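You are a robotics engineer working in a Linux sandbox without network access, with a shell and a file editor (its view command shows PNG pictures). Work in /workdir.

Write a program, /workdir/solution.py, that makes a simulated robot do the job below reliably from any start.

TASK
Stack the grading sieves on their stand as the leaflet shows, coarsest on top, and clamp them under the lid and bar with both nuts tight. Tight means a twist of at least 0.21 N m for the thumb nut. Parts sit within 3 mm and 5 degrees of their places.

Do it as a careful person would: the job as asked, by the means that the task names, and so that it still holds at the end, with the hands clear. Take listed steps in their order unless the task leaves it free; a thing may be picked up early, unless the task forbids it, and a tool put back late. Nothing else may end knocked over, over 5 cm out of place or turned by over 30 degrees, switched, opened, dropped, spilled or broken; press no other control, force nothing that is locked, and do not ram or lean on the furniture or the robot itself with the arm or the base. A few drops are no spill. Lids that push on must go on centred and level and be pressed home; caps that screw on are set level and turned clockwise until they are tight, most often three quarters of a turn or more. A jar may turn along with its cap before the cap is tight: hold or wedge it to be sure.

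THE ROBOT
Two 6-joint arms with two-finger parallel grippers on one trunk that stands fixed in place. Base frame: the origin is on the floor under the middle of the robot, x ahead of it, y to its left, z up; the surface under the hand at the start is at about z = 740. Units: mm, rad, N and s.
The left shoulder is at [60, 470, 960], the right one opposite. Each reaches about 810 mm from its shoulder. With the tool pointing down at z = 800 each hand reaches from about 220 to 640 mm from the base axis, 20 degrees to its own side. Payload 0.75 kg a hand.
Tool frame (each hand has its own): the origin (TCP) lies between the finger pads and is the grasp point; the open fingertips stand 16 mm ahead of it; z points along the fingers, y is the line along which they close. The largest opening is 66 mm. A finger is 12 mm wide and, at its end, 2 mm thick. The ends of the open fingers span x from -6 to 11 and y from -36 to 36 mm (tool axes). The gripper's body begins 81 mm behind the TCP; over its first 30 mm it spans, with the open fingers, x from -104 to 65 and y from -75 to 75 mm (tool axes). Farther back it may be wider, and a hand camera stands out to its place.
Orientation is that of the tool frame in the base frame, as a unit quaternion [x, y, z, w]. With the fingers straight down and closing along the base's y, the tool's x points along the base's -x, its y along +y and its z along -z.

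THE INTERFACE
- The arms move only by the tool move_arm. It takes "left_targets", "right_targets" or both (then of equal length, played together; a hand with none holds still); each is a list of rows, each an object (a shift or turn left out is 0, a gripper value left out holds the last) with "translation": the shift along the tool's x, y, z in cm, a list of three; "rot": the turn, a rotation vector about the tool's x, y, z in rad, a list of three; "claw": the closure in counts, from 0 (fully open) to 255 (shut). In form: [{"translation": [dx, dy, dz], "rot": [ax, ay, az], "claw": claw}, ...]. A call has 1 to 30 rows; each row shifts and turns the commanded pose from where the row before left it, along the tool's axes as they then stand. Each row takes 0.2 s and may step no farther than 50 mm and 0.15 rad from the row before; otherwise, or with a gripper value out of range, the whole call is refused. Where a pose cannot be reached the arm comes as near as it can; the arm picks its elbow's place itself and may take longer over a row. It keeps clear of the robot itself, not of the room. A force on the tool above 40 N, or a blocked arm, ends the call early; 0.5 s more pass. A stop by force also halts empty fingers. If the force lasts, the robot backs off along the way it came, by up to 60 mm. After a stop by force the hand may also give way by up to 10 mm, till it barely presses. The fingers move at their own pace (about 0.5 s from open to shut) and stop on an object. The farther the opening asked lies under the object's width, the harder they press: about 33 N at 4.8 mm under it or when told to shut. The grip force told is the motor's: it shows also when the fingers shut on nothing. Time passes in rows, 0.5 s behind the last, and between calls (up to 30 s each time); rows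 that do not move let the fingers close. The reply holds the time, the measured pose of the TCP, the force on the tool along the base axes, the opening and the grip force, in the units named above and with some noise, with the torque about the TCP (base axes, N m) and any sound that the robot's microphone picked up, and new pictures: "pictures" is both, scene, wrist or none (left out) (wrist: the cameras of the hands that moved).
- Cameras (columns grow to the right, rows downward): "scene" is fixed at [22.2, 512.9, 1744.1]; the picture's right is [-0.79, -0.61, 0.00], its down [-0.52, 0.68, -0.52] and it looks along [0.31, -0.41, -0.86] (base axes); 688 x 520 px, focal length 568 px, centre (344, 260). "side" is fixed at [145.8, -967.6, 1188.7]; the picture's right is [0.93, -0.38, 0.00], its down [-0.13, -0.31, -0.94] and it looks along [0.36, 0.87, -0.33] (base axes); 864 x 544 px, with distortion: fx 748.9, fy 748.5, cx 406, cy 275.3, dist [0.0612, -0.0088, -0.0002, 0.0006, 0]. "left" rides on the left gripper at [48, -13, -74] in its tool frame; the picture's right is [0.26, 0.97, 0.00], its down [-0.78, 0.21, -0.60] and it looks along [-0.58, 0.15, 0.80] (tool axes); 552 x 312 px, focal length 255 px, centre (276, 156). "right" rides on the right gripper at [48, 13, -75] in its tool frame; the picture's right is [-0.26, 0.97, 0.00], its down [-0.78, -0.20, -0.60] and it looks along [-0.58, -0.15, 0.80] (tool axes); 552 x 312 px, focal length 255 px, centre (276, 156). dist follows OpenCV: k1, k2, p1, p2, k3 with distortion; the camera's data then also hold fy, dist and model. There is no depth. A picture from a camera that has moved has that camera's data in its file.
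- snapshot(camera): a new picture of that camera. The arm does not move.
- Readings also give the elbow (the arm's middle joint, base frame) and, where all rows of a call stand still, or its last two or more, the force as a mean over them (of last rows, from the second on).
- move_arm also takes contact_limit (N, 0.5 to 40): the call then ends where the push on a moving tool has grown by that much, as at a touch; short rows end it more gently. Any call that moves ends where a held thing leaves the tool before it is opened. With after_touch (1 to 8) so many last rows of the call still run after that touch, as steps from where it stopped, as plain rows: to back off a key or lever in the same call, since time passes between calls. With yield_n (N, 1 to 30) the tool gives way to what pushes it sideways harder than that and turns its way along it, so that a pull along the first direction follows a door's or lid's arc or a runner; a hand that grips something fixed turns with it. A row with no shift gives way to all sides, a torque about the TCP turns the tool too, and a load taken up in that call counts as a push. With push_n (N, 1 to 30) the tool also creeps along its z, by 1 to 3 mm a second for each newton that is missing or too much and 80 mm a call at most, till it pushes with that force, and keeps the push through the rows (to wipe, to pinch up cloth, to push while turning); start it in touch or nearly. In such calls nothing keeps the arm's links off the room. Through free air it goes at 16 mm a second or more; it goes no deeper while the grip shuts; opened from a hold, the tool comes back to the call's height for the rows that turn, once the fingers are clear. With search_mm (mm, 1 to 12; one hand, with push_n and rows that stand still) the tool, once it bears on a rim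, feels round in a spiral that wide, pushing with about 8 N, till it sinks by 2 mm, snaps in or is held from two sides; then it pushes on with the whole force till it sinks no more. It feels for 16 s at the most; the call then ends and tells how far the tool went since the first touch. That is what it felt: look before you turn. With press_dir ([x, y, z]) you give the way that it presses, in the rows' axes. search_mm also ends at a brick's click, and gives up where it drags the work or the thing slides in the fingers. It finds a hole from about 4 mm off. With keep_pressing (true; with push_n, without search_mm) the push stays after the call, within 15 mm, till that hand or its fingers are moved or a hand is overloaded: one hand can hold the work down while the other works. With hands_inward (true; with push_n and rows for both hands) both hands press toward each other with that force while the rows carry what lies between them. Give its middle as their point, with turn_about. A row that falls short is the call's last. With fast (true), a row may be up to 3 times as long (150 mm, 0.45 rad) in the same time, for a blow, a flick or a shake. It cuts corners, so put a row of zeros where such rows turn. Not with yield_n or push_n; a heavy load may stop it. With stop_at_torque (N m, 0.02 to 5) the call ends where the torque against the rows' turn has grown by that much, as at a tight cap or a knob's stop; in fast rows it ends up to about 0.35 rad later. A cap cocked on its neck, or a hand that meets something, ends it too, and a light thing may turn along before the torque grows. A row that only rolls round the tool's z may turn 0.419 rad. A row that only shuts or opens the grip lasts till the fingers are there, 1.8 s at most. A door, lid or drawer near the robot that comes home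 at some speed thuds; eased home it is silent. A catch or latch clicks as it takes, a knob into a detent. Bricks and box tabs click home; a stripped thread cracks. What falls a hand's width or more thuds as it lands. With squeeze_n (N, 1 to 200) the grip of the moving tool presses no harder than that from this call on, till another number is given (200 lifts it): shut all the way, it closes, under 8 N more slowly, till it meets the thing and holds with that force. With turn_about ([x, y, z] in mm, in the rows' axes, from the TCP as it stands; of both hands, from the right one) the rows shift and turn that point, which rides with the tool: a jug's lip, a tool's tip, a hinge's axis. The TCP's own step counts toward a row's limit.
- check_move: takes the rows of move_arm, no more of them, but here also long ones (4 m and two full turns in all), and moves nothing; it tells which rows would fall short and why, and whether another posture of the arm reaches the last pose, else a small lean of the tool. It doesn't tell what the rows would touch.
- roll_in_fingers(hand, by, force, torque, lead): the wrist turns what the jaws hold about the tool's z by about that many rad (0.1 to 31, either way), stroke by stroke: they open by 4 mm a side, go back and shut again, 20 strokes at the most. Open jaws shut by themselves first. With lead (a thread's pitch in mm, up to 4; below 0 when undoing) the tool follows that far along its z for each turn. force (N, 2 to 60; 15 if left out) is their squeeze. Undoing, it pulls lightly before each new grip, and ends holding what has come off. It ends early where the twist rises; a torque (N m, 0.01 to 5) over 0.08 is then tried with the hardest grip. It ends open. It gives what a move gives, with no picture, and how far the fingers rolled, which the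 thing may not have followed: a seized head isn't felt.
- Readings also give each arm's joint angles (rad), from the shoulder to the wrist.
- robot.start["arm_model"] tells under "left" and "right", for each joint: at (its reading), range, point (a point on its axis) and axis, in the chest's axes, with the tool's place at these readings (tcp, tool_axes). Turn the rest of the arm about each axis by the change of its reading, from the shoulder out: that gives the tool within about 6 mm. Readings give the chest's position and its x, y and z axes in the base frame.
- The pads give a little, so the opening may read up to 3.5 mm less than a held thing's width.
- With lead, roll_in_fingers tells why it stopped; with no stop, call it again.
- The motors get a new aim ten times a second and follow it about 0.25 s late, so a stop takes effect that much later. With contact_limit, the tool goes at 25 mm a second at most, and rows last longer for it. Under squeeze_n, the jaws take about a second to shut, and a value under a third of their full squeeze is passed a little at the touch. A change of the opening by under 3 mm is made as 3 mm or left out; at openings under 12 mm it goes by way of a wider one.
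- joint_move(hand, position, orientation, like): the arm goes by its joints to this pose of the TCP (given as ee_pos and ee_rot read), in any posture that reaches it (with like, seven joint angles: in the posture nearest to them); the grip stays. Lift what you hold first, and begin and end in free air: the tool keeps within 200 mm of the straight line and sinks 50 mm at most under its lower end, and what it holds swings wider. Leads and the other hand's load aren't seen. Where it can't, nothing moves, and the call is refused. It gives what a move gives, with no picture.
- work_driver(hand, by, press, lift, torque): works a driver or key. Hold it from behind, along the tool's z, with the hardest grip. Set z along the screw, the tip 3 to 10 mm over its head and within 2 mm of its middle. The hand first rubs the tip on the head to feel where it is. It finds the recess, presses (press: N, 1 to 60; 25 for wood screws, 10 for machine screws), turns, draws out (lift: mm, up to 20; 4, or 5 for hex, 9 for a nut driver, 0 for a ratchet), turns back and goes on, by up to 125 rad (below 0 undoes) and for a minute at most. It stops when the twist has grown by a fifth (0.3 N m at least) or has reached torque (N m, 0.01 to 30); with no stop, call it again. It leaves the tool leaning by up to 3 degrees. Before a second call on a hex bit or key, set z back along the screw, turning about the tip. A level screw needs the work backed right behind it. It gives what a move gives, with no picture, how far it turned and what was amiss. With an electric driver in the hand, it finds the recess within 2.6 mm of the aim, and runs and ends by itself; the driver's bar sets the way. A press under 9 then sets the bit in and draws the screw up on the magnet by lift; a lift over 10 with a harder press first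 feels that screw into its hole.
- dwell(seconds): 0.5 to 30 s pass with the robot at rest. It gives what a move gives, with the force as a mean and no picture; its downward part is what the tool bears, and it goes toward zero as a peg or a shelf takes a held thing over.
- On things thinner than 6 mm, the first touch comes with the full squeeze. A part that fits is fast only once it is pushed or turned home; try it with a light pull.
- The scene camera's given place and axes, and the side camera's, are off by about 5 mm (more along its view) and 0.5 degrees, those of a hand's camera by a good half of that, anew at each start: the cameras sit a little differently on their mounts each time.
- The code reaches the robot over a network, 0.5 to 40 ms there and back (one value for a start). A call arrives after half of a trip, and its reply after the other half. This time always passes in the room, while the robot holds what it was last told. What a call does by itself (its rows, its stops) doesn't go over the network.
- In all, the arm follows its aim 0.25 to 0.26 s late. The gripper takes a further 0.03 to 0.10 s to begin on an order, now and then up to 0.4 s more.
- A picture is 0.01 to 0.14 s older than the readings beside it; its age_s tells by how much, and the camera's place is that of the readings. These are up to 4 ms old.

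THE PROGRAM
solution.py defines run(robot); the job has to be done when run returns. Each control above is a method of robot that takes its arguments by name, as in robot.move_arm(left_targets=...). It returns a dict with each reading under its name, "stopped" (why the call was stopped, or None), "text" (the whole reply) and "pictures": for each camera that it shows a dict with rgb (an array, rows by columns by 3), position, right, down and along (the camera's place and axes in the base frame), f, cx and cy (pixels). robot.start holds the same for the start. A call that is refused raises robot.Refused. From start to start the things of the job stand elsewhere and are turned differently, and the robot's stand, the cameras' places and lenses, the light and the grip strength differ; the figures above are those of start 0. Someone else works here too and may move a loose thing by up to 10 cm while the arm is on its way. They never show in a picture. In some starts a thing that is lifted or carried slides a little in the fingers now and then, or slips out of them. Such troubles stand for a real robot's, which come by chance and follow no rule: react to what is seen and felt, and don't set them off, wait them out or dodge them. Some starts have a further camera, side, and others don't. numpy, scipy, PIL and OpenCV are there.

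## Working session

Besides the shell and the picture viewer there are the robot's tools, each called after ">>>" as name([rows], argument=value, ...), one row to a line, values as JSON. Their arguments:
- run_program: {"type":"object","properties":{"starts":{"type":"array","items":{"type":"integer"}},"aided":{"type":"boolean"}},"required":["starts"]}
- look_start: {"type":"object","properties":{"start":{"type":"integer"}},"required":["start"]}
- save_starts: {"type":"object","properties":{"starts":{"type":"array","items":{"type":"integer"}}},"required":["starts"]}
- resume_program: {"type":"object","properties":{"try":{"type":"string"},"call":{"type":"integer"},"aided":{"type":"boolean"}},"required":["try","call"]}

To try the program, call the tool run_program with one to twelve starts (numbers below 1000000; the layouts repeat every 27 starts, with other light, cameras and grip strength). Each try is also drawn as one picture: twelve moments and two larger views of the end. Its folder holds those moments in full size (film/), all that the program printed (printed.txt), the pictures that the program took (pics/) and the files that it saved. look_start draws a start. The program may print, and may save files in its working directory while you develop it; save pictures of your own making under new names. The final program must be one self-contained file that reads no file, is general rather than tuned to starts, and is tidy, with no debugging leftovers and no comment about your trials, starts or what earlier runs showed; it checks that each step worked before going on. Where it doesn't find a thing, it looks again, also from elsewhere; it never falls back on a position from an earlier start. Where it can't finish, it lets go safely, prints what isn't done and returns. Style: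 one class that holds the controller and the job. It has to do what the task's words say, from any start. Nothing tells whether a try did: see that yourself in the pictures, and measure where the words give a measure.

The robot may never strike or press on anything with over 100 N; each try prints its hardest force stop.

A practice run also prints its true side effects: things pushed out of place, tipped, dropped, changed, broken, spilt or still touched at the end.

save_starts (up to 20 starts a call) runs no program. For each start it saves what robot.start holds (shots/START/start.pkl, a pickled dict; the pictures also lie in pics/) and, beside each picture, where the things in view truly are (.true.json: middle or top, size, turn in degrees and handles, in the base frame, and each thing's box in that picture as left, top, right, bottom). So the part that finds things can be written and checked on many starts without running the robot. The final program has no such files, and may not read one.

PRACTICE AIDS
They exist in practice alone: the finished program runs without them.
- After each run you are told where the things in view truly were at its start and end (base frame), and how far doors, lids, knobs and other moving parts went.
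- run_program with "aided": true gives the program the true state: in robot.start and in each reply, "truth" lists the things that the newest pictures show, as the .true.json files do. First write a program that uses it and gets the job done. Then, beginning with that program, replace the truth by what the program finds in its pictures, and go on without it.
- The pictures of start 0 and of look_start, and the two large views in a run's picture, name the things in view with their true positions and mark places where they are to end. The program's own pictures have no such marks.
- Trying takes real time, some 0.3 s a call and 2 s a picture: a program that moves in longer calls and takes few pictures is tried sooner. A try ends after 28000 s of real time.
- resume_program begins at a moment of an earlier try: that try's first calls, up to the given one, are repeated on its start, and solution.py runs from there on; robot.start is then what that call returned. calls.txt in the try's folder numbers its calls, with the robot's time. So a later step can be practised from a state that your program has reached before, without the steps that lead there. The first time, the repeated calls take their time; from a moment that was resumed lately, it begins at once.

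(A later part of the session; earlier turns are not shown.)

```bash
cd /workdir; ls; cmp solution.py solution_033.py && echo same; diff -r src src_034 && echo src_same; cat /tmp/chk.py; wc -l src/*.py
```

```text
__pycache__
build.py
cal9.pkl
cal9b.pkl
dev.py
dev_solution.py
e1.py
e2.py
e3.py
ed.py
exp_body.py
exp_stroke.py
exp_survey.py
f1.txt
f2.txt
fake.py
film.py
fit0.py
fk
job.py
off.py
p1.py
p2.py
p3.py
p4.py
p5.py
p6.py
p7.py
pics
rec.py
rel.py
runs
shots
solution.py
solution_033.py
src
src_022
src_025
src_026
src_027
src_028
src_030
src_031
src_032
src_033
src_034
start0
sv.py
t1.py
t10.py
t11.py
t12.py
t13.py
t14.py
t15.py
t16.py
t17.py
t18.py
t2.py
t21.py
t22.py
t23.py
t24.py
t25.py
t26.py
t27.py
t28.py
t29.py
t3.py
t30.py
t31.py
t32.py
t33.py
t34.py
t35.py
t36.py
t37.py
t38.py
t39.py
t4.py
t40.py
t41.py
t42.py
t43.py
t44.py
t45.py
t46.py
t47.py
t48.py
t49.py
t5.py
t50.py
t51.py
t52.py
t53.py
t54.py
t55.py
t56.py
t57.py
t58.py
t59.py
t6.py
t60.py
t61.py
t62.py
t63.py
t64.py
t65.py
t66.py
t67.py
t68.py
t69.py
t7.py
t70.py
t71.py
t72.py
t8.py
t9.py
tools.py
tr.sh
v
vt.py
same
src_same
import numpy as np
D={190:([373,39,-133],[(374,39),(373,40),(373,40),(373,40),(372,41),(372,40),(372,40),(372,39),(373,38)],[(422,92),(324,-13)]),
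192:([370,50,-129],[(371,50),(371,51),(371,51),(370,52),(370,51),(370,51),(370,50),(370,50),(371,50)],[(415,106),(325,-6)]),
194:([404,19,72],[(404,19),(405,20),(404,20),(404,20),(403,20),(403,20),(403,20),(403,20),(403,19)],[(381,-49),(426,88)]),
197:([380,-22,-72],[(380,-22),(380,-22),(380,-22),(380,-21),(380,-21),(380,-21),(380,-21),(381,-21),(380,-23)],[(402,-91),(357,46)]),
199:([363,33,-123],[(363,33),(363,33),(364,33),(364,32),(363,32),(363,33),(363,33),(363,33),(361,33)],[(324,-27),(401,94)]),
201:([364,61,48],[(364,61),(364,60),(364,60),(363,60),(364,61),(364,61),(364,61),(364,62),(364,61)],[(412,115),(316,8)]),
203:([430,186,-168],[(431,186),(431,186),(431,186),(431,186),(432,186),(432,186),(432,187),(432,187),(431,187)],[(500,202),(360,171)]),
206:([363,36,91],[(363,37),(363,37),(363,37),(363,37),(363,37),(363,36),(363,36),(364,36),(362,35)],[(364,-36),(361,108)]),
208:([408,-18,-73],[(408,-17),(409,-17),(409,-17),(408,-17),(408,-17),(409,-17),(409,-17),(409,-17),(408,-19)],[(387,51),(429,-87)]),
210:([389,4,-86],[(389,4),(389,4),(388,4),(388,4),(388,4),(389,4),(389,4),(390,4),(388,3)],[(384,75),(395,-68)]),
212:([392,11,-105],[(393,11),(393,11),(393,12),(393,11),(393,11),(393,10),(393,10),(393,10),(392,10)],[(411,80),(374,-59)]),
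215:([398,-15,-81],[(398,-14),(399,-14),(399,-14),(399,-14),(398,-14),(398,-15),(398,-15),(399,-15),(399,-15)],[(409,-86),(387,56)])}
for k,(s,p,n) in D.items():
    c=np.array(s[:2],float);a=np.radians(s[2]);u=np.array([np.cos(a),np.sin(a)])
    print(k,np.round(np.linalg.norm(np.array(p)-c,axis=1),1),[round(min(np.linalg.norm(np.array(x)-c-j*72*u) for j in(1,-1)),1) for x in n])
   128 src/a_kin.py
   312 src/b_shapes.py
   212 src/c_motion.py
   351 src/d_vision.py
   184 src/e_plan.py
   217 src/f_handle.py
   173 src/g_stand.py
   420 src/h_job.py
  1997 total
```

```bash
cd /workdir; cat src/h_job.py
```

```text
    # ----- stacking -----

    def support(self, part):
        """The top of the pile that a part is to go on; the bar and the nuts are carried by the stand's posts."""
        index = min([other is part for other in self.parts].index(True), len(self.layers) - 1)
        return self.layers[index - 1] if index else self.stand

    def seat(self, part):
        """Where a part's foot belongs; for a nut, where the thread takes it."""
        under = self.stand if part.kind in ('bar', 'nut') else self.support(part)
        return under.place + STEP[part.kind] * UP + part.side * POST * under.axes[:, 0]

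    def misfit(self, part, pose, seat):
        """How high the worse side of a part stands over its seat, and the level way to its low side."""
        slope = pose.axes[:, 2] * [1, 1, 0] * {'bar': POST, 'nut': NUT_RADIUS}.get(part.kind, BORE)
        return pose.place[2] - seat[2] + np.linalg.norm(slope), slope / max(np.linalg.norm(slope), 1.5)

    def sits(self, part, pose, slack=1):
        """Whether a part at this pose is down in its seat."""
        seat = self.seat(part)
        near, over = apart(pose.place, seat) < {'bar': 6, 'nut': 10}.get(part.kind, 5), self.misfit(part, pose, seat)[0]
        return near and over < slack * CAUGHT[part.kind] and (part.kind != 'nut' or over > -5)

    def shift_stack(self, by):
        for thing in [self.stand] + [part for part in self.parts if part.seated]:
            thing.place = thing.place + by

    def hand_over(self, arm):
        """Put the stack where this arm's calibration has it."""
        if arm.offset is not None:
            self.shift_stack(arm.offset - self.observer.offset)
            self.observer = arm

    def turn_stand(self, axes):
        """Give the stand this heading, and with it the bar and the nuts on its studs."""
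        before = heading(self.stand.axes[:, 0])
        self.stand.axes = turn(2, before + wrap(heading(axes[:, 0]) - before, np.pi))
        for part in self.parts[-3:]:
            if part.seated:
                part.place, part.axes = np.r_[self.seat(part)[:2], part.place[2]], self.stand.axes

    def see_top(self, view, top):
        """Measure the top of the pile, and move all of the stack to there."""
        fit = self.sight(view, top, top, (5, 5, 3, 0.005, 0.005, 0.02), least=0.15) or self.hunt([view], top, 20, 0.2)
        if fit is None:
            self.stand.lost = True
            raise RuntimeError(f'the {top.name} is not at its place')
        self.shift_stack(fit.place - top.place)
        if top is self.stand:
            self.turn_stand(fit.axes)

    def see_bar(self, views, yaws):
        """Take the stand's heading from the bar on it, which may have turned by one of these angles."""
        bar = self.layers[-1]
        guesses = [SimpleNamespace(place=bar.place, axes=turn(2, yaw) @ bar.axes) for yaw in yaws]
        fit = self.best_sight(views, bar, guesses, (1.5, 1.5, 0.3, 0.003, 0.003, 0.04), 0.25)
        if fit:
            self.turn_stand(fit.axes)

    def see_tip(self, view, nut):
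        """Measure the tip of a nut's stud, if it stands out well enough from the bar."""
        foot = self.seat(nut) + (COLLAR + BAR[2] - STEP['nut']) * UP
        guesses = [SimpleNamespace(place=foot + [x, y, 0], axes=np.eye(3)) for x in (-3, 0, 3) for y in (-3, 0, 3)]
        fit = self.best_sight([view], self.new_part('tip', 'stud'), guesses, (2, 2, 0.3, 0.003, 0.003, 0.003), 0.5)
        if fit and apart(fit.place, foot) < 6:
            self.shift_stack((fit.place - foot + 0.7 * view.tool[:, 0]) * [1, 1, 0])

    def find_stack(self):
        """Search for the stack from above; a top part or a loose nut that is not on it counts as lost."""
        seated = [part for part in self.layers[:-1] if part.seated]
        if not seated:
            return self.find(self.stand)
        top, arm = seated[-1], self.nearest_arm(self.stand.place)
        self.take_turn(arm)
        self.set_fingers(arm, 66)
        self.hand_over(arm)
        views = [self.look_at(arm, top.place, yaw) for yaw in (0.5, -0.5)]
        fit = self.hunt(views, top, 20) or self.hunt(views, top, 100)
        if fit is None:
            top.seated = self.layers[-1].seated
            top.lost = not top.seated
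            raise RuntimeError(f'the {top.name} is no longer to be seen on the stack')
        self.shift_stack(fit.place - top.place)
        self.stand.lost = False
        if self.layers[-1].seated:
            self.see_bar(views, np.arange(-4, 5) * 0.1)
        elif base := self.hunt(views, self.stand, 0):
            self.turn_stand(base.axes)
        for nut in self.nuts:
            if nut.seated and not nut.tight and not self.hunt(views + [self.look_at(arm, nut.place)], nut, 0, 0.2):
                nut.seated, nut.lost = False, True

    def stud_postures(self, arm):
        """Joint angles from which the camera sees both studs: right behind the nearer post, then a little to either side."""
        middle = self.stand.place
        behind = unit(min(self.posts(), key=lambda post: apart(post, arm.shoulder)) - middle)
        for place in middle + 90 * turn(2, [0, 0.25, -0.25]) @ behind:
            place += max(apart(place, arm.shoulder) - 525, 0) * unit((arm.shoulder - place) * [1, 1, 0])
            joints = inverse(arm, place + (STUD + 48) * UP, pointing(heading(middle - place), 10 * DEG))
            if joints is not None:
                yield joints

    def see_studs(self, arm, top):
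        """Measure the top of the stack and both studs in one view; in further ones if the studs show badly."""
        stand, studs, seen = self.stand, self.new_part('studs', 'studs'), []
        for joints in self.stud_postures(arm):
            self.travel(arm, joints)
            view = self.look(arm)
            self.see_top(view, top)
            guesses = [SimpleNamespace(place=stand.place + along * stand.axes[:, 0], axes=turn(2, yaw) @ stand.axes)
                       for along in (-2, 2) for yaw in (-0.035, 0, 0.035)]
            if fit := self.best_sight([view], studs, guesses, (3, 3, 1, 0.002, 0.002, 0.025), 0.6):
                seen.append((fit.share, fit.place - top.place, heading(fit.axes[:, 0])))
                if fit.share > 0.76:
                    break
        if not seen:
            stand.lost = True
            raise RuntimeError('the studs are not at their places')
        _, offset, yaw = max(seen, key=lambda measure: measure[0])
        stand.place, stand.axes = np.r_[(top.place + offset)[:2], stand.place[2]], turn(2, yaw)

    def see_support(self, part, plan):
        """Measure what a part is to rest on with the empty hand, last from where that hand will bring the part."""
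        arm, support, stand = plan.arm, self.support(part), self.stand
        self.take_turn(arm)
        self.set_fingers(arm, 66)
        self.hand_over(arm)
        before, axis = support.place, stand.place
        if part.kind == 'nut':
            view = self.look_at(arm, support.place)
            self.see_top(view, support)
            self.see_bar([view], [0])
        elif part.kind in ('lid', 'bar'):
            self.see_studs(arm, support)
            plan.axes = stand.axes @ turn(2, np.pi * (stand.axes[:, 0] @ plan.axes[:, 0] < 0))
        self.enter(arm, *self.grip_pose(arm, part, self.seat(part) + (DEPTH[part.kind] + 30) * UP, plan.axes, plan.lean))
        view = self.look(arm)
        self.leave(arm)
        if part.kind == 'nut':
            self.see_tip(view, part)
        else:
            self.see_top(view, support)
        if arm.offset is None:
            arm.offset, self.observer = support.place - before + (self.observer.offset if self.observer else 0), arm
        elif part.kind == 'sieve' and apart(support.place, before) < 6:
            lean = (support.place - axis) * [1, 1, 0]
            stand.place = np.r_[axis[:2], stand.place[2]] + unit(lean) * max(np.linalg.norm(lean) - 3, 0)

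    def bring(self, part, axes):
        """Carry the held part to just over its seat."""
        arm, mouth = self.held.arm, self.seat(part) + DEPTH[part.kind] * UP
        tcp, tool = self.tool_for(mouth + 25 * UP, axes)
        aside = 85 * self.way_out(arm, tcp)
        self.go(arm, tcp + aside, tool)
        self.check_hold()
        if not self.held.seen:
            raise RuntimeError(f'it is unclear how the {part.name} sits in the fingers')
        self.slide(arm, *self.tool_for(mouth + 20 * UP, axes))
        self.slide(arm, *self.tool_for(mouth + 6 * UP, axes), 8.0)

    def true_up(self, tries):
        """Sway the held part toward the stand's axis; the sieves under it follow within their play."""
        for _ in range(tries):
            if apart(self.held_pose().place, self.stand.place) > 0.8:
                self.sway(self.held.arm, (self.stand.place - self.held_pose().place) * [1, 1, 0])

    def nest(self, part, axes, offset):
        """Lower the held part into its support, trying a little aside where it catches."""
        arm, seat = self.held.arm, self.seat(part)
        mouth = seat + DEPTH[part.kind] * UP
        for attempt in range(8):
            self.check_hold()
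            self.align(mouth + offset + 4 * UP, axes, 0.9)
            self.slide(arm, *self.tool_for(seat + offset - 2 * UP, axes), 4.0)
            self.check_hold()
            over, low_side = self.misfit(part, self.held_pose(), seat)
            if over < CAUGHT[part.kind]:
                return self.true_up({'pan': 0, 'sieve': 1, 'lid': 2}[part.kind])
            hinted = np.linalg.norm(low_side) > 0.9 and attempt < 3
            offset = offset + 2 * low_side if hinted else 2 * (1 + attempt // 5) * level(2.4 * attempt)
            self.slide(arm, *self.tool_for(mouth + offset + 6 * UP, axes), 8.0)
        raise RuntimeError(f'the {part.name} does not go into its seat')

    def slip_on(self, part, axes):
        """Lower the held bar or nut over the studs, feeling round for them if it stops on their tips."""
        arm, seat = self.held.arm, self.seat(part)
        mouth = seat + DEPTH[part.kind] * UP
        back = unit((arm.shoulder - seat if part.kind == 'nut' else self.pose(arm)[1][:, 0]) * [1, 1, 0])
        probe, search, slack = (7, 2.5, 1) if part.kind == 'nut' else (10, 4, 3)
        self.check_hold()
        for aside in np.outer((0.5, 2.5, -1.5), back):
            if not self.held.seen:
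                break
            self.align(mouth + aside + 4 * UP, axes, 0.9)
            self.slide(arm, *self.tool_for(mouth + aside - probe * UP, axes), 4.0)
            self.check_hold()
            if self.misfit(part, self.held_pose(), mouth)[0] < -3:
                self.slide(arm, *self.tool_for(np.r_[self.held_pose().place[:2], seat[2] - 2], axes), 4.0)
            else:
                self.feel(arm, search)
            self.check_hold()
            pose = self.held_pose()
            if self.held.seen and self.sits(part, pose, slack):
                return
            tcp, tool = self.pose(arm)
            self.slide(arm, tcp + (mouth[2] + 16 - pose.place[2]) * UP, tool, 6.0)
            self.slide(arm, *self.tool_for(mouth + 7 * UP, axes), 8.0)
        raise RuntimeError(f'the {part.name} does not go over the stud')

    def release(self, part):
        """Let go of a part on the stack, and see whether it sits."""
        fit = self.sight_lying(self.let_go(), part, part)
        if fit is None:
            raise RuntimeError(f'the {part.name} is not at its place')
        part.place, part.axes, part.seated = fit.place, fit.axes, self.sits(part, fit)
        if part.seated:
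            part.place, part.axes = np.r_[fit.place[:2], self.seat(part)[2]], turn(2, heading(fit.axes[:, 0]))
            if part.kind == 'bar':
                self.turn_stand(fit.axes)

    def centre(self, part, plan):
        """Draw a seated sieve or lid, without pressing on it, till it lies midway between the posts."""
        for limit in {'sieve': [2.2], 'lid': [1.0, 1.3, 1.6]}.get(part.kind, ()):
            if part.seated and apart(part.place, self.stand.place) > limit:
                self.grasp(part, plan, 0)
                self.true_up(4)
                self.release(part)

    def check_lid(self, lid, plan):
        """Measure the seated lid against both studs, and centre it anew while it is off."""
        arm = plan.arm
        for limit in (1.5, 1.7, 1.9, 2.1):
            self.leave(arm)
            self.set_fingers(arm, 66)
            self.see_studs(arm, lid)
            if apart(lid.place, self.stand.place) < limit:
                break
            self.set_fingers(arm, OPENING['lid'])
            tcp, tool = self.grip_pose(arm, lid, lid.place, lid.axes, plan.lean)
            self.enter(arm, tcp + 35 * unit(UP - tool[:, 2]), tool)
            self.see_top(self.look(arm), lid)
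            self.centre(lid, plan)
            if not lid.seated:
                break

    def plan_mount(self, part):
        """A way to take a part and seat it, after moving it nearer if need be."""
        arms = [self.nearest_arm(self.seat(part))] if part.kind == 'nut' else self.arms
        for relays in range(4):
            plan = self.plan(part, self.seat(part), self.stand.axes, arms, STEEPEST[part.kind])
            if plan and plan.strain < 7 + 4 * relays and not self.on_stand(part.place):
                return plan
            if not self.shift(part, self.nearest_arm(self.seat(part))):
                break
        raise RuntimeError(f'no arm can bring the {part.name} to its place')

    def mount(self, part):
        """Take a part, set it on the stack and see that it sits."""
        plan, offset = self.plan_mount(part), np.zeros(3)
        self.see_support(part, plan)
        self.take(part, plan)
        self.bring(part, plan.axes)
        for _ in range(3):
            if part.kind in ('bar', 'nut'):
                self.slip_on(part, plan.axes)
            else:
                self.nest(part, plan.axes, offset)
            self.release(part)
            self.centre(part, plan)
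            if part.seated and part.kind == 'lid':
                self.check_lid(part, plan)
            if part.seated:
                return self.leave(plan.arm)
            offset = offset + 1.5 * self.misfit(part, part, self.seat(part))[1]
            self.grasp(part, plan, DEPTH[part.kind] + 4)
        raise RuntimeError(f'the {part.name} does not stay in its seat')

    # ----- clamping -----

    def over_nut(self, arm, nut, rise):
        """Joint angles for an upright hand round a nut, with the wrist wound back."""
        place = np.r_[nut.place[:2], (nut.place[2] + self.layers[-1].place[2] + BAR[2]) / 2 + 21.5 + rise]
        joints = inverse(arm, place, pointing(heading(place - arm.shoulder)))
        if joints is None:
            raise RuntimeError(f'the {nut.name} is out of reach')
        return np.r_[joints[:5], -arm.sign * STROKE / 2]

    def see_nut(self, arm, nut):
        view = self.look(arm)
        fits = [self.sight(view, nut, nut, (shift, shift, shift, 0.01, 0.01, 0.1), least=0.2) for shift in (1.5, 3)]
        fit = max(filter(None, fits), key=lambda fit: fit.share, default=None)
        if fit is None:
            self.stand.lost = True
            raise RuntimeError(f'the {nut.name} is not on its stud')
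        self.shift_stack((fit.place - nut.place) * [1, 1, 0])
        nut.place = fit.place

    def centre_camera(self, arm, nut):
        """Take out the camera's sideways error, by which a nut seems to move when the wrist turns half round."""
        places = []
        for angle in (np.pi, -np.pi):
            self.roll(arm, angle, 0.4)
            self.see_nut(arm, nut)
            places.append(nut.place)
        error = (places[1] - places[0]) / 2 * [1, 1, 0]
        arm.error[6:9] -= self.pose(arm)[1].T @ error
        self.shift_stack(-error)

    def stroke(self, arm, nut, angle, pace, torque):
        """Grip a nut, turn it, let go and wind back; True if it resisted with this torque."""
        self.poise(arm, *forward(arm, self.over_nut(arm, nut, 0)), 1.0, 2.5, tries=12)
        if self.set_fingers(arm, 0) < GRIPPED['nut']:
            raise RuntimeError(f'the fingers missed the {nut.name}')
        start = arm.aim[5]
        resisted = not self.roll(arm, angle, pace, stop_at_torque=torque) and self.opening(arm) > 2 * NUT_RADIUS - 3.5
        self.set_fingers(arm, OPENING['nut'])
        self.see_nut(arm, nut)
        if apart(nut.place, self.pose(arm)[0]) > 7:
            raise RuntimeError(f'the {nut.name} has moved out of the middle of the hand')
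        self.roll(arm, arm.sign * (start - arm.aim[5]), 0.4)
        return resisted

    def tighten(self, nut):
        """Run a nut down in long strokes, then tighten it in short slow ones, in which the fingers cannot slide off."""
        arm = self.nearest_arm(nut.place)
        self.take_turn(arm)
        self.set_fingers(arm, OPENING['nut'])
        self.hand_over(arm)
        self.travel(arm, self.over_nut(arm, nut, 22))
        self.see_nut(arm, nut)
        self.move(arm, [self.over_nut(arm, nut, rise) for rise in (20, 0)], 8.0)
        self.centre_camera(arm, nut)
        for _ in range(18):
            if self.stroke(arm, nut, STROKE, 0.2, SNUG) and self.stroke(arm, nut, 0.4, 0.04, TIGHT):
                nut.tight = nut.place[2] < self.layers[-1].place[2] + BAR[2] + 4
                break
        self.move(arm, [self.over_nut(arm, nut, 24)], 15.0)
        if not nut.tight:
            raise RuntimeError(f'the {nut.name} does not run down tight')

    def clamp(self):
        """Put on and tighten the nuts, first the one that is harder to reach, as the stand may shift meanwhile."""
        first, second = self.nuts
        if not first.seated:
            first.side = self.stud_for(first, self.stand.place, heading(self.stand.axes[:, 0]))
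        second.side = -first.side
        for nut in sorted(self.nuts, key=lambda nut: -min(apart(self.seat(nut), arm.shoulder) for arm in self.arms)):
            if not nut.seated:
                self.mount(nut)
            if not nut.tight:
                self.tighten(nut)

    # ----- the job -----

    def carry_on(self):
        """Do whatever is still to do, in order."""
        if self.room is None:
            self.survey()
        if self.stand.lost or self.stand.place is None:
            self.find_stack()
        for part in self.parts:
            if part.lost:
                self.find(part)
        if not self.layers[0].seated:
            self.draw_stand()
        for part in self.parts:
            if part.place is None:
                self.find(part)
            if not part.seated and part.kind != 'nut':
                self.mount(part)
        self.clamp()

    def recover(self):
        """Get the hand empty and clear after a step has failed."""
        arm = self.active
        if not self.held:
            self.set_fingers(arm, min(self.opening(arm) + 25, 66))
        if self.gaps(arm, self.joints(arm), self.obstacles(), self.opening(arm), self.held).min() < 20:
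            self.back_off(arm)
        self.leave(arm)
        if self.held:
            self.set_aside()

    def put_down(self):
        """Lower a part that is still in the hand onto whatever lies under it, and let go."""
        if self.held:
            pose, prisms = self.held_pose(), np.reshape(self.obstacles(), (-1, 7))
            under = prism_gap(pose.place + hull(self.held.part) @ pose.axes.T, prisms).min(0) < 0
            height = prisms[under, 2].max(initial=self.surface(pose.place))
            self.slide(self.held.arm, *self.tool_for(np.r_[pose.place[:2], min(height, pose.place[2])], pose.axes), 8.0)
            self.let_go()

    @staticmethod
    def attempt(step):
        """Do a step; gives the setback that ended it, if any."""
        try:
            step()
        except Exception as trouble:
            print('Setback:', trouble)
            return str(trouble)

    def work(self):
        """Do the job, taking it up again after each setback that has not come too often; leave the hands empty and clear."""
        setbacks = [self.attempt(self.carry_on)]
        while setbacks[-1] is not None and len(setbacks) < 25 and setbacks.count(setbacks[-1]) < 5:
            setback = self.attempt(self.recover)
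            setbacks.append(setback if self.held else self.attempt(self.carry_on))
        if setbacks[-1] is not None:
            self.attempt(self.recover)
            self.attempt(self.put_down)
        for arm in self.arms:
            self.attempt(lambda: self.park(arm))
        undone = [f'the {part.name} is not in place' for part in self.parts if not part.seated]
        undone += [f'the {nut.name} is not tight' for nut in self.nuts if not nut.tight]
        print('Not done: ' + '; '.join(undone) if undone else 'The sieves are stacked and clamped.')


def run(robot):
    SieveStacker(robot).work()
```

```bash
cd /workdir; cat src/f_handle.py
```

```text
    # ----- looking again -----

    def look_at(self, arm, point, yaw=0.0):
        """A view of a point from over it, or from as near to that as the arm gets."""
        bearing, prisms = heading(point - arm.shoulder), self.obstacles()
        short = np.clip(0.45 * (1000 - point[2]), 20, 110)
        for reach in range(int(np.clip(apart(point, arm.shoulder) - short, 230, 500)), 200, -30):
            for height in (930, 1030) if point[2] < TABLE + 100 and self.stand.place is not None else (1030,):
                joints = inverse(arm, arm.shoulder * [1, 1, 0] + reach * level(bearing) + height * UP, pointing(bearing + yaw))
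                if joints is not None and self.gaps(arm, joints, prisms, 66).min() > 25:
                    self.travel(arm, joints)
                    return self.look(arm)
        return self.look(arm)

    def nearest_arm(self, point):
        return min(self.arms, key=lambda arm: apart(point, arm.shoulder))

    def find(self, part):
        """Search for a part that is not where it was last seen: near there first, then everywhere."""
        views, near, part.place, part.lost = [], part.place, None, False
        if near is not None:
            arm = self.nearest_arm(near)
            self.take_turn(arm)
            self.set_fingers(arm, 66)
            for yaw in (0, 0.7, -0.7):
                views.append(self.look_at(arm, near, yaw))
                if self.locate(part, views, near):
                    return
        for arm in self.arms:
            views += self.sweep(arm)
            if self.locate(part, views):
                return
        self.park(self.arms[1])
        if not self.locate(part, [self.overlook()]):
            raise RuntimeError(f'the {part.name} is nowhere to be seen')

    # ----- taking and setting down -----

    def enter(self, arm, place, axes):
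        """Go to a pose, the last of the way sideways if it lies between the posts."""
        if self.on_stand(place) and place[2] < TABLE + STUD + 10:
            self.go(arm, place + 70 * self.way_out(arm, place), axes)
            if not self.slide(arm, place, axes):
                raise RuntimeError(f'the {arm.name} hand met something at the stand')
        else:
            self.go(arm, place, axes)

    def leave(self, arm):
        """Go out sideways from between the posts."""
        tcp, tool = self.pose(arm)
        if self.on_stand(tcp) and tcp[2] < TABLE + STUD + 10:
            way = 70 * self.way_out(arm, tcp)
            self.slide(arm, tcp + (way if inverse(arm, tcp + way, tool) is not None else -way), tool, 20.0)

    def take(self, part, plan):
        """Come down on a part with two looks on the way, grip it and lift it clear."""
        arm = plan.arm
        self.take_turn(arm)
        self.set_fingers(arm, OPENING[part.kind])
        part.axes = plan.taken
        for back, approach in ((80, self.enter), (36, self.slide)):
            tcp, tool = self.grip_pose(arm, part, part.place, part.axes, plan.lean)
            approach(arm, tcp - back * tool[:, 2], tool)
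            fit = self.sight_lying(self.look(arm), part, part)
            if fit is None:
                self.find(part)
                raise RuntimeError(f'the {part.name} was not at its place')
            part.place, part.axes = fit.place, fit.axes
            if fit.axes[:, 2] @ plan.taken[:, 2] < np.cos(0.3):
                raise RuntimeError(f'the {part.name} lies otherwise than it seemed')
        self.grasp(part, plan, 45)

    def grasp(self, part, plan, rise):
        arm = plan.arm
        tcp, tool = self.grip_pose(arm, part, part.place, part.axes, plan.lean)
        tcp = tcp + min(self.scrape(part, part.place, part.axes, tcp, tool), 3.5) * UP
        self.settle(arm, tcp - 26 * tool[:, 2], tool, 2.0, 5.0)
        if not self.slide(arm, tcp, tool):
            raise RuntimeError(f'the fingers met something at the {part.name}')
        self.poise(arm, tcp, tool, 1.5, 1.5)
        tcp, tool = self.pose(arm)
        if self.set_fingers(arm, 0) < GRIPPED[part.kind]:
            raise RuntimeError(f'the fingers missed the {part.name}')
        place, axes = tool.T @ (part.place - tcp), tool.T @ part.axes
        place[1] = -axes[1] @ self.pad(arm, part)
        self.held = SimpleNamespace(part=part, arm=arm, lean=plan.lean, place=place, axes=axes, seen=False)
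        part.seated = False
        if rise:
            self.slide(arm, tcp + rise * UP, tool)
        self.check_hold()

    def held_pose(self):
        tcp, tool = self.pose(self.held.arm)
        return SimpleNamespace(place=tcp + tool @ self.held.place, axes=tool @ self.held.axes)

    def check_hold(self):
        """See how the part sits in the fingers: as before, unless it has clearly slid."""
        held, view = self.held, self.look(self.held.arm)
        if self.opening(held.arm) < GRIPPED[held.part.kind]:
            self.lose()
        modes = np.kron(np.eye(2), view.tool)
        same = held.seen and self.sight(view, held.part, self.held_pose(), modes * (0.4, 0.3, 0.4, 0.006, 0.006, 0.004), 0.12)
        slid = self.sight(view, held.part, self.held_pose(), modes * (4, 1.2, 2.5, 0.03, 0.07, 0.03), 0.12)
        slid = slid or self.sight(view, held.part, self.held_pose(), modes * (7, 1.2, 5, 0.03, 0.25, 0.03), 0.12)
        fit = same if same and not (slid and slid.share > 1.15 * same.share) else slid
        held.seen = bool(fit)
        if fit:
            held.place, held.axes = view.tool.T @ (fit.place - view.tcp), view.tool.T @ fit.axes

    def lose(self):
        part, part.place, self.held = self.held.part, self.held_pose().place, None
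        part.lost = True
        raise RuntimeError(f'the {part.name} slipped out of the fingers')

    def tool_for(self, place, axes):
        """The tool's pose that gives the held part this pose."""
        tool = axes @ self.held.axes.T
        return place - tool @ self.held.place, tool

    def align(self, place, axes, across=1.0, height=2.0):
        """Bring the held part's foot to this pose."""
        yaw = 0.005 if self.held.part.kind == 'bar' else 0.03
        return self.settle(self.held.arm, *self.tool_for(place, axes), across, height, self.held.place, yaw)

    def back_off(self, arm):
        """Lift what the hand holds, or draw its empty fingers back."""
        self.resume(arm)
        tcp, tool = self.pose(arm)
        tcp = tcp + 35 * (UP if self.held else unit(UP - tool[:, 2]))
        self.slide(arm, tcp, tool)
        self.settle(arm, tcp, tool, 10.0, 8.0, yaw=0.1)

    def let_go(self):
        """Open the fingers and draw them back; gives a view of the part where it was left."""
        arm, part, pose = self.held.arm, self.held.part, self.held_pose()
        part.place, part.axes, self.held = pose.place, pose.axes, None
        self.set_fingers(arm, OPENING[part.kind])
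        self.back_off(arm)
        return self.look(arm)

    def set_down(self, place, axes):
        """Lay the held part on a free spot."""
        arm, part = self.held.arm, self.held.part
        self.go(arm, *self.tool_for(place + 50 * UP, axes))
        self.check_hold()
        self.slide(arm, *self.tool_for(place + 6 * UP, axes))
        self.align(place + 5 * UP, axes, 4.0)
        self.slide(arm, *self.tool_for(place - 2 * UP, axes), 5.0)
        fit = self.sight_lying(self.let_go(), part, part)
        if fit:
            part.place, part.axes = fit.place, fit.axes

    def free_spots(self, part, yaw, reaches, keep_out, count):
        """A few places where a part can lie flat, well apart and near these (arm, reach) pairs, and how cramped each is."""
        room = self.room
        radius, length = {'nut': (NUT_RADIUS + 8, 0), 'bar': (BAR[1], BAR[0] - BAR[1])}.get(part.kind, (RADIUS, 0))
        spots = np.dstack([GRID_X, GRID_Y, np.where(room.on_board > 0, BOARD, TABLE)])[::2, ::2].reshape(-1, 3)
        spine = spots[:, None] + np.outer(np.linspace(-length, length, 7), level(yaw))
        fits = (at_cells(room.on_board, spots) > 28) | (at_cells(room.on_board, spine).max(1) < -radius - 8)
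        fits &= at_cells(ndimage.distance_transform_edt(~room.taken) * CELL, spine).min(1) > radius + 12
        fits &= (at_cells(room.inside, spine).min(1) > 30) & (apart(spots.T, reaches[0][0].shoulder) < FARTHEST)
        gaps = prism_gap(spine[fits], self.obstacles(but=[part])).min((1, 2))
        gaps = np.minimum(gaps, prism_gap(spine[fits], keep_out).min((1, 2), initial=99)) - radius
        spots, cramp = spots[fits][gaps > 8], (18 - gaps[gaps > 8]).clip(0) / 2
        cramp += (radius + 12 - at_cells(room.inside, spots)).clip(0) / 10
        cost = sum((abs(apart(spots.T, arm.shoulder) - reach) - 50).clip(0) ** 2 for arm, reach in reaches)
        cost += 10 * apart(spots.T, part.place) + 3000 * cramp
        chosen = []
        while len(chosen) < count and np.isfinite(cost).any():
            chosen.append((spots[cost.argmin()], cramp[cost.argmin()]))
            cost[apart(spots.T, chosen[-1][0]) < 35] = np.inf
        return chosen

    def onward(self, arm, part, place, axes, foreseen=()):
        """The strain for this arm of taking a part from here, more so if it could not seat it with that grip."""
        return min(self.best_grip(arm, part, place, axes, lean, foreseen)[0] + lean_cost(lean) + 6 * (abs(lean) > STEEPEST[part.kind])
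                   for lean in leans_for(axes))

    def ways_to_shift(self, part, toward, keep_out, count):
        """Ways to lay a part on a free spot, each with its cost; the other arm may at first hand it on inside keep_out."""
        for arm in self.arms:
            reaches = [(arm, np.clip(apart(part.place, arm.shoulder) - 90, 430, 620)), (toward, 430)]
            stays = [(keep_out, count, 0)]
            if keep_out and arm is not toward and not part.relays:
                stays.append(((), count // 2, 5))
            for yaw, rise, axes in rests(part) if np.isfinite(self.onward(arm, part, part.place, part.axes)) else ():
                for foreseen, most, detour in stays:
                    for spot, cramp in self.free_spots(part, yaw, reaches, foreseen, most):
                        plan = apart(spot, part.place) > 20 and self.plan(part, spot + rise, axes, [arm])
                        if plan:
                            onward = min(self.onward(toward, part, spot + rise, plan.axes, foreseen), 50)
                            yield plan.strain + cramp + detour + onward + apart(spot, part.place) / 400, spot + rise, plan

    def shift(self, part, toward, keep_out=(), worth=np.inf):
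        """Move a part to a free spot that is handy for this arm; False if no way costs less than it is worth."""
        for count in (8, 40):
            ways = self.ways_to_shift(part, toward, keep_out, count)
            cost, spot, plan = min(ways, key=lambda way: way[0], default=(np.inf, None, None))
            if cost < 20:
                break
        if cost < worth:
            self.take(part, plan)
            self.set_down(spot, plan.axes)
            part.relays += 1
        return cost < worth

    def set_aside(self):
        """Lay the held part on a free spot that its present grip allows."""
        arm, part = self.held.arm, self.held.part
        reach = 430 + 200 * abs(wrap(self.held.lean, np.pi))
        options = [(*self.best_grip(arm, part, spot + rise, axes, self.held.lean), spot + rise, cramp)
                   for yaw, rise, axes in rests(part) for spot, cramp in self.free_spots(part, yaw, [(arm, reach)], (), 16)]
        strain, axes, spot, _ = min(options, key=lambda option: option[0] + option[3], default=(np.inf, None, None, 0))
        if not np.isfinite(strain):
            raise RuntimeError(f'there is no room to lay the {part.name} down')
        self.set_down(spot, axes)
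```

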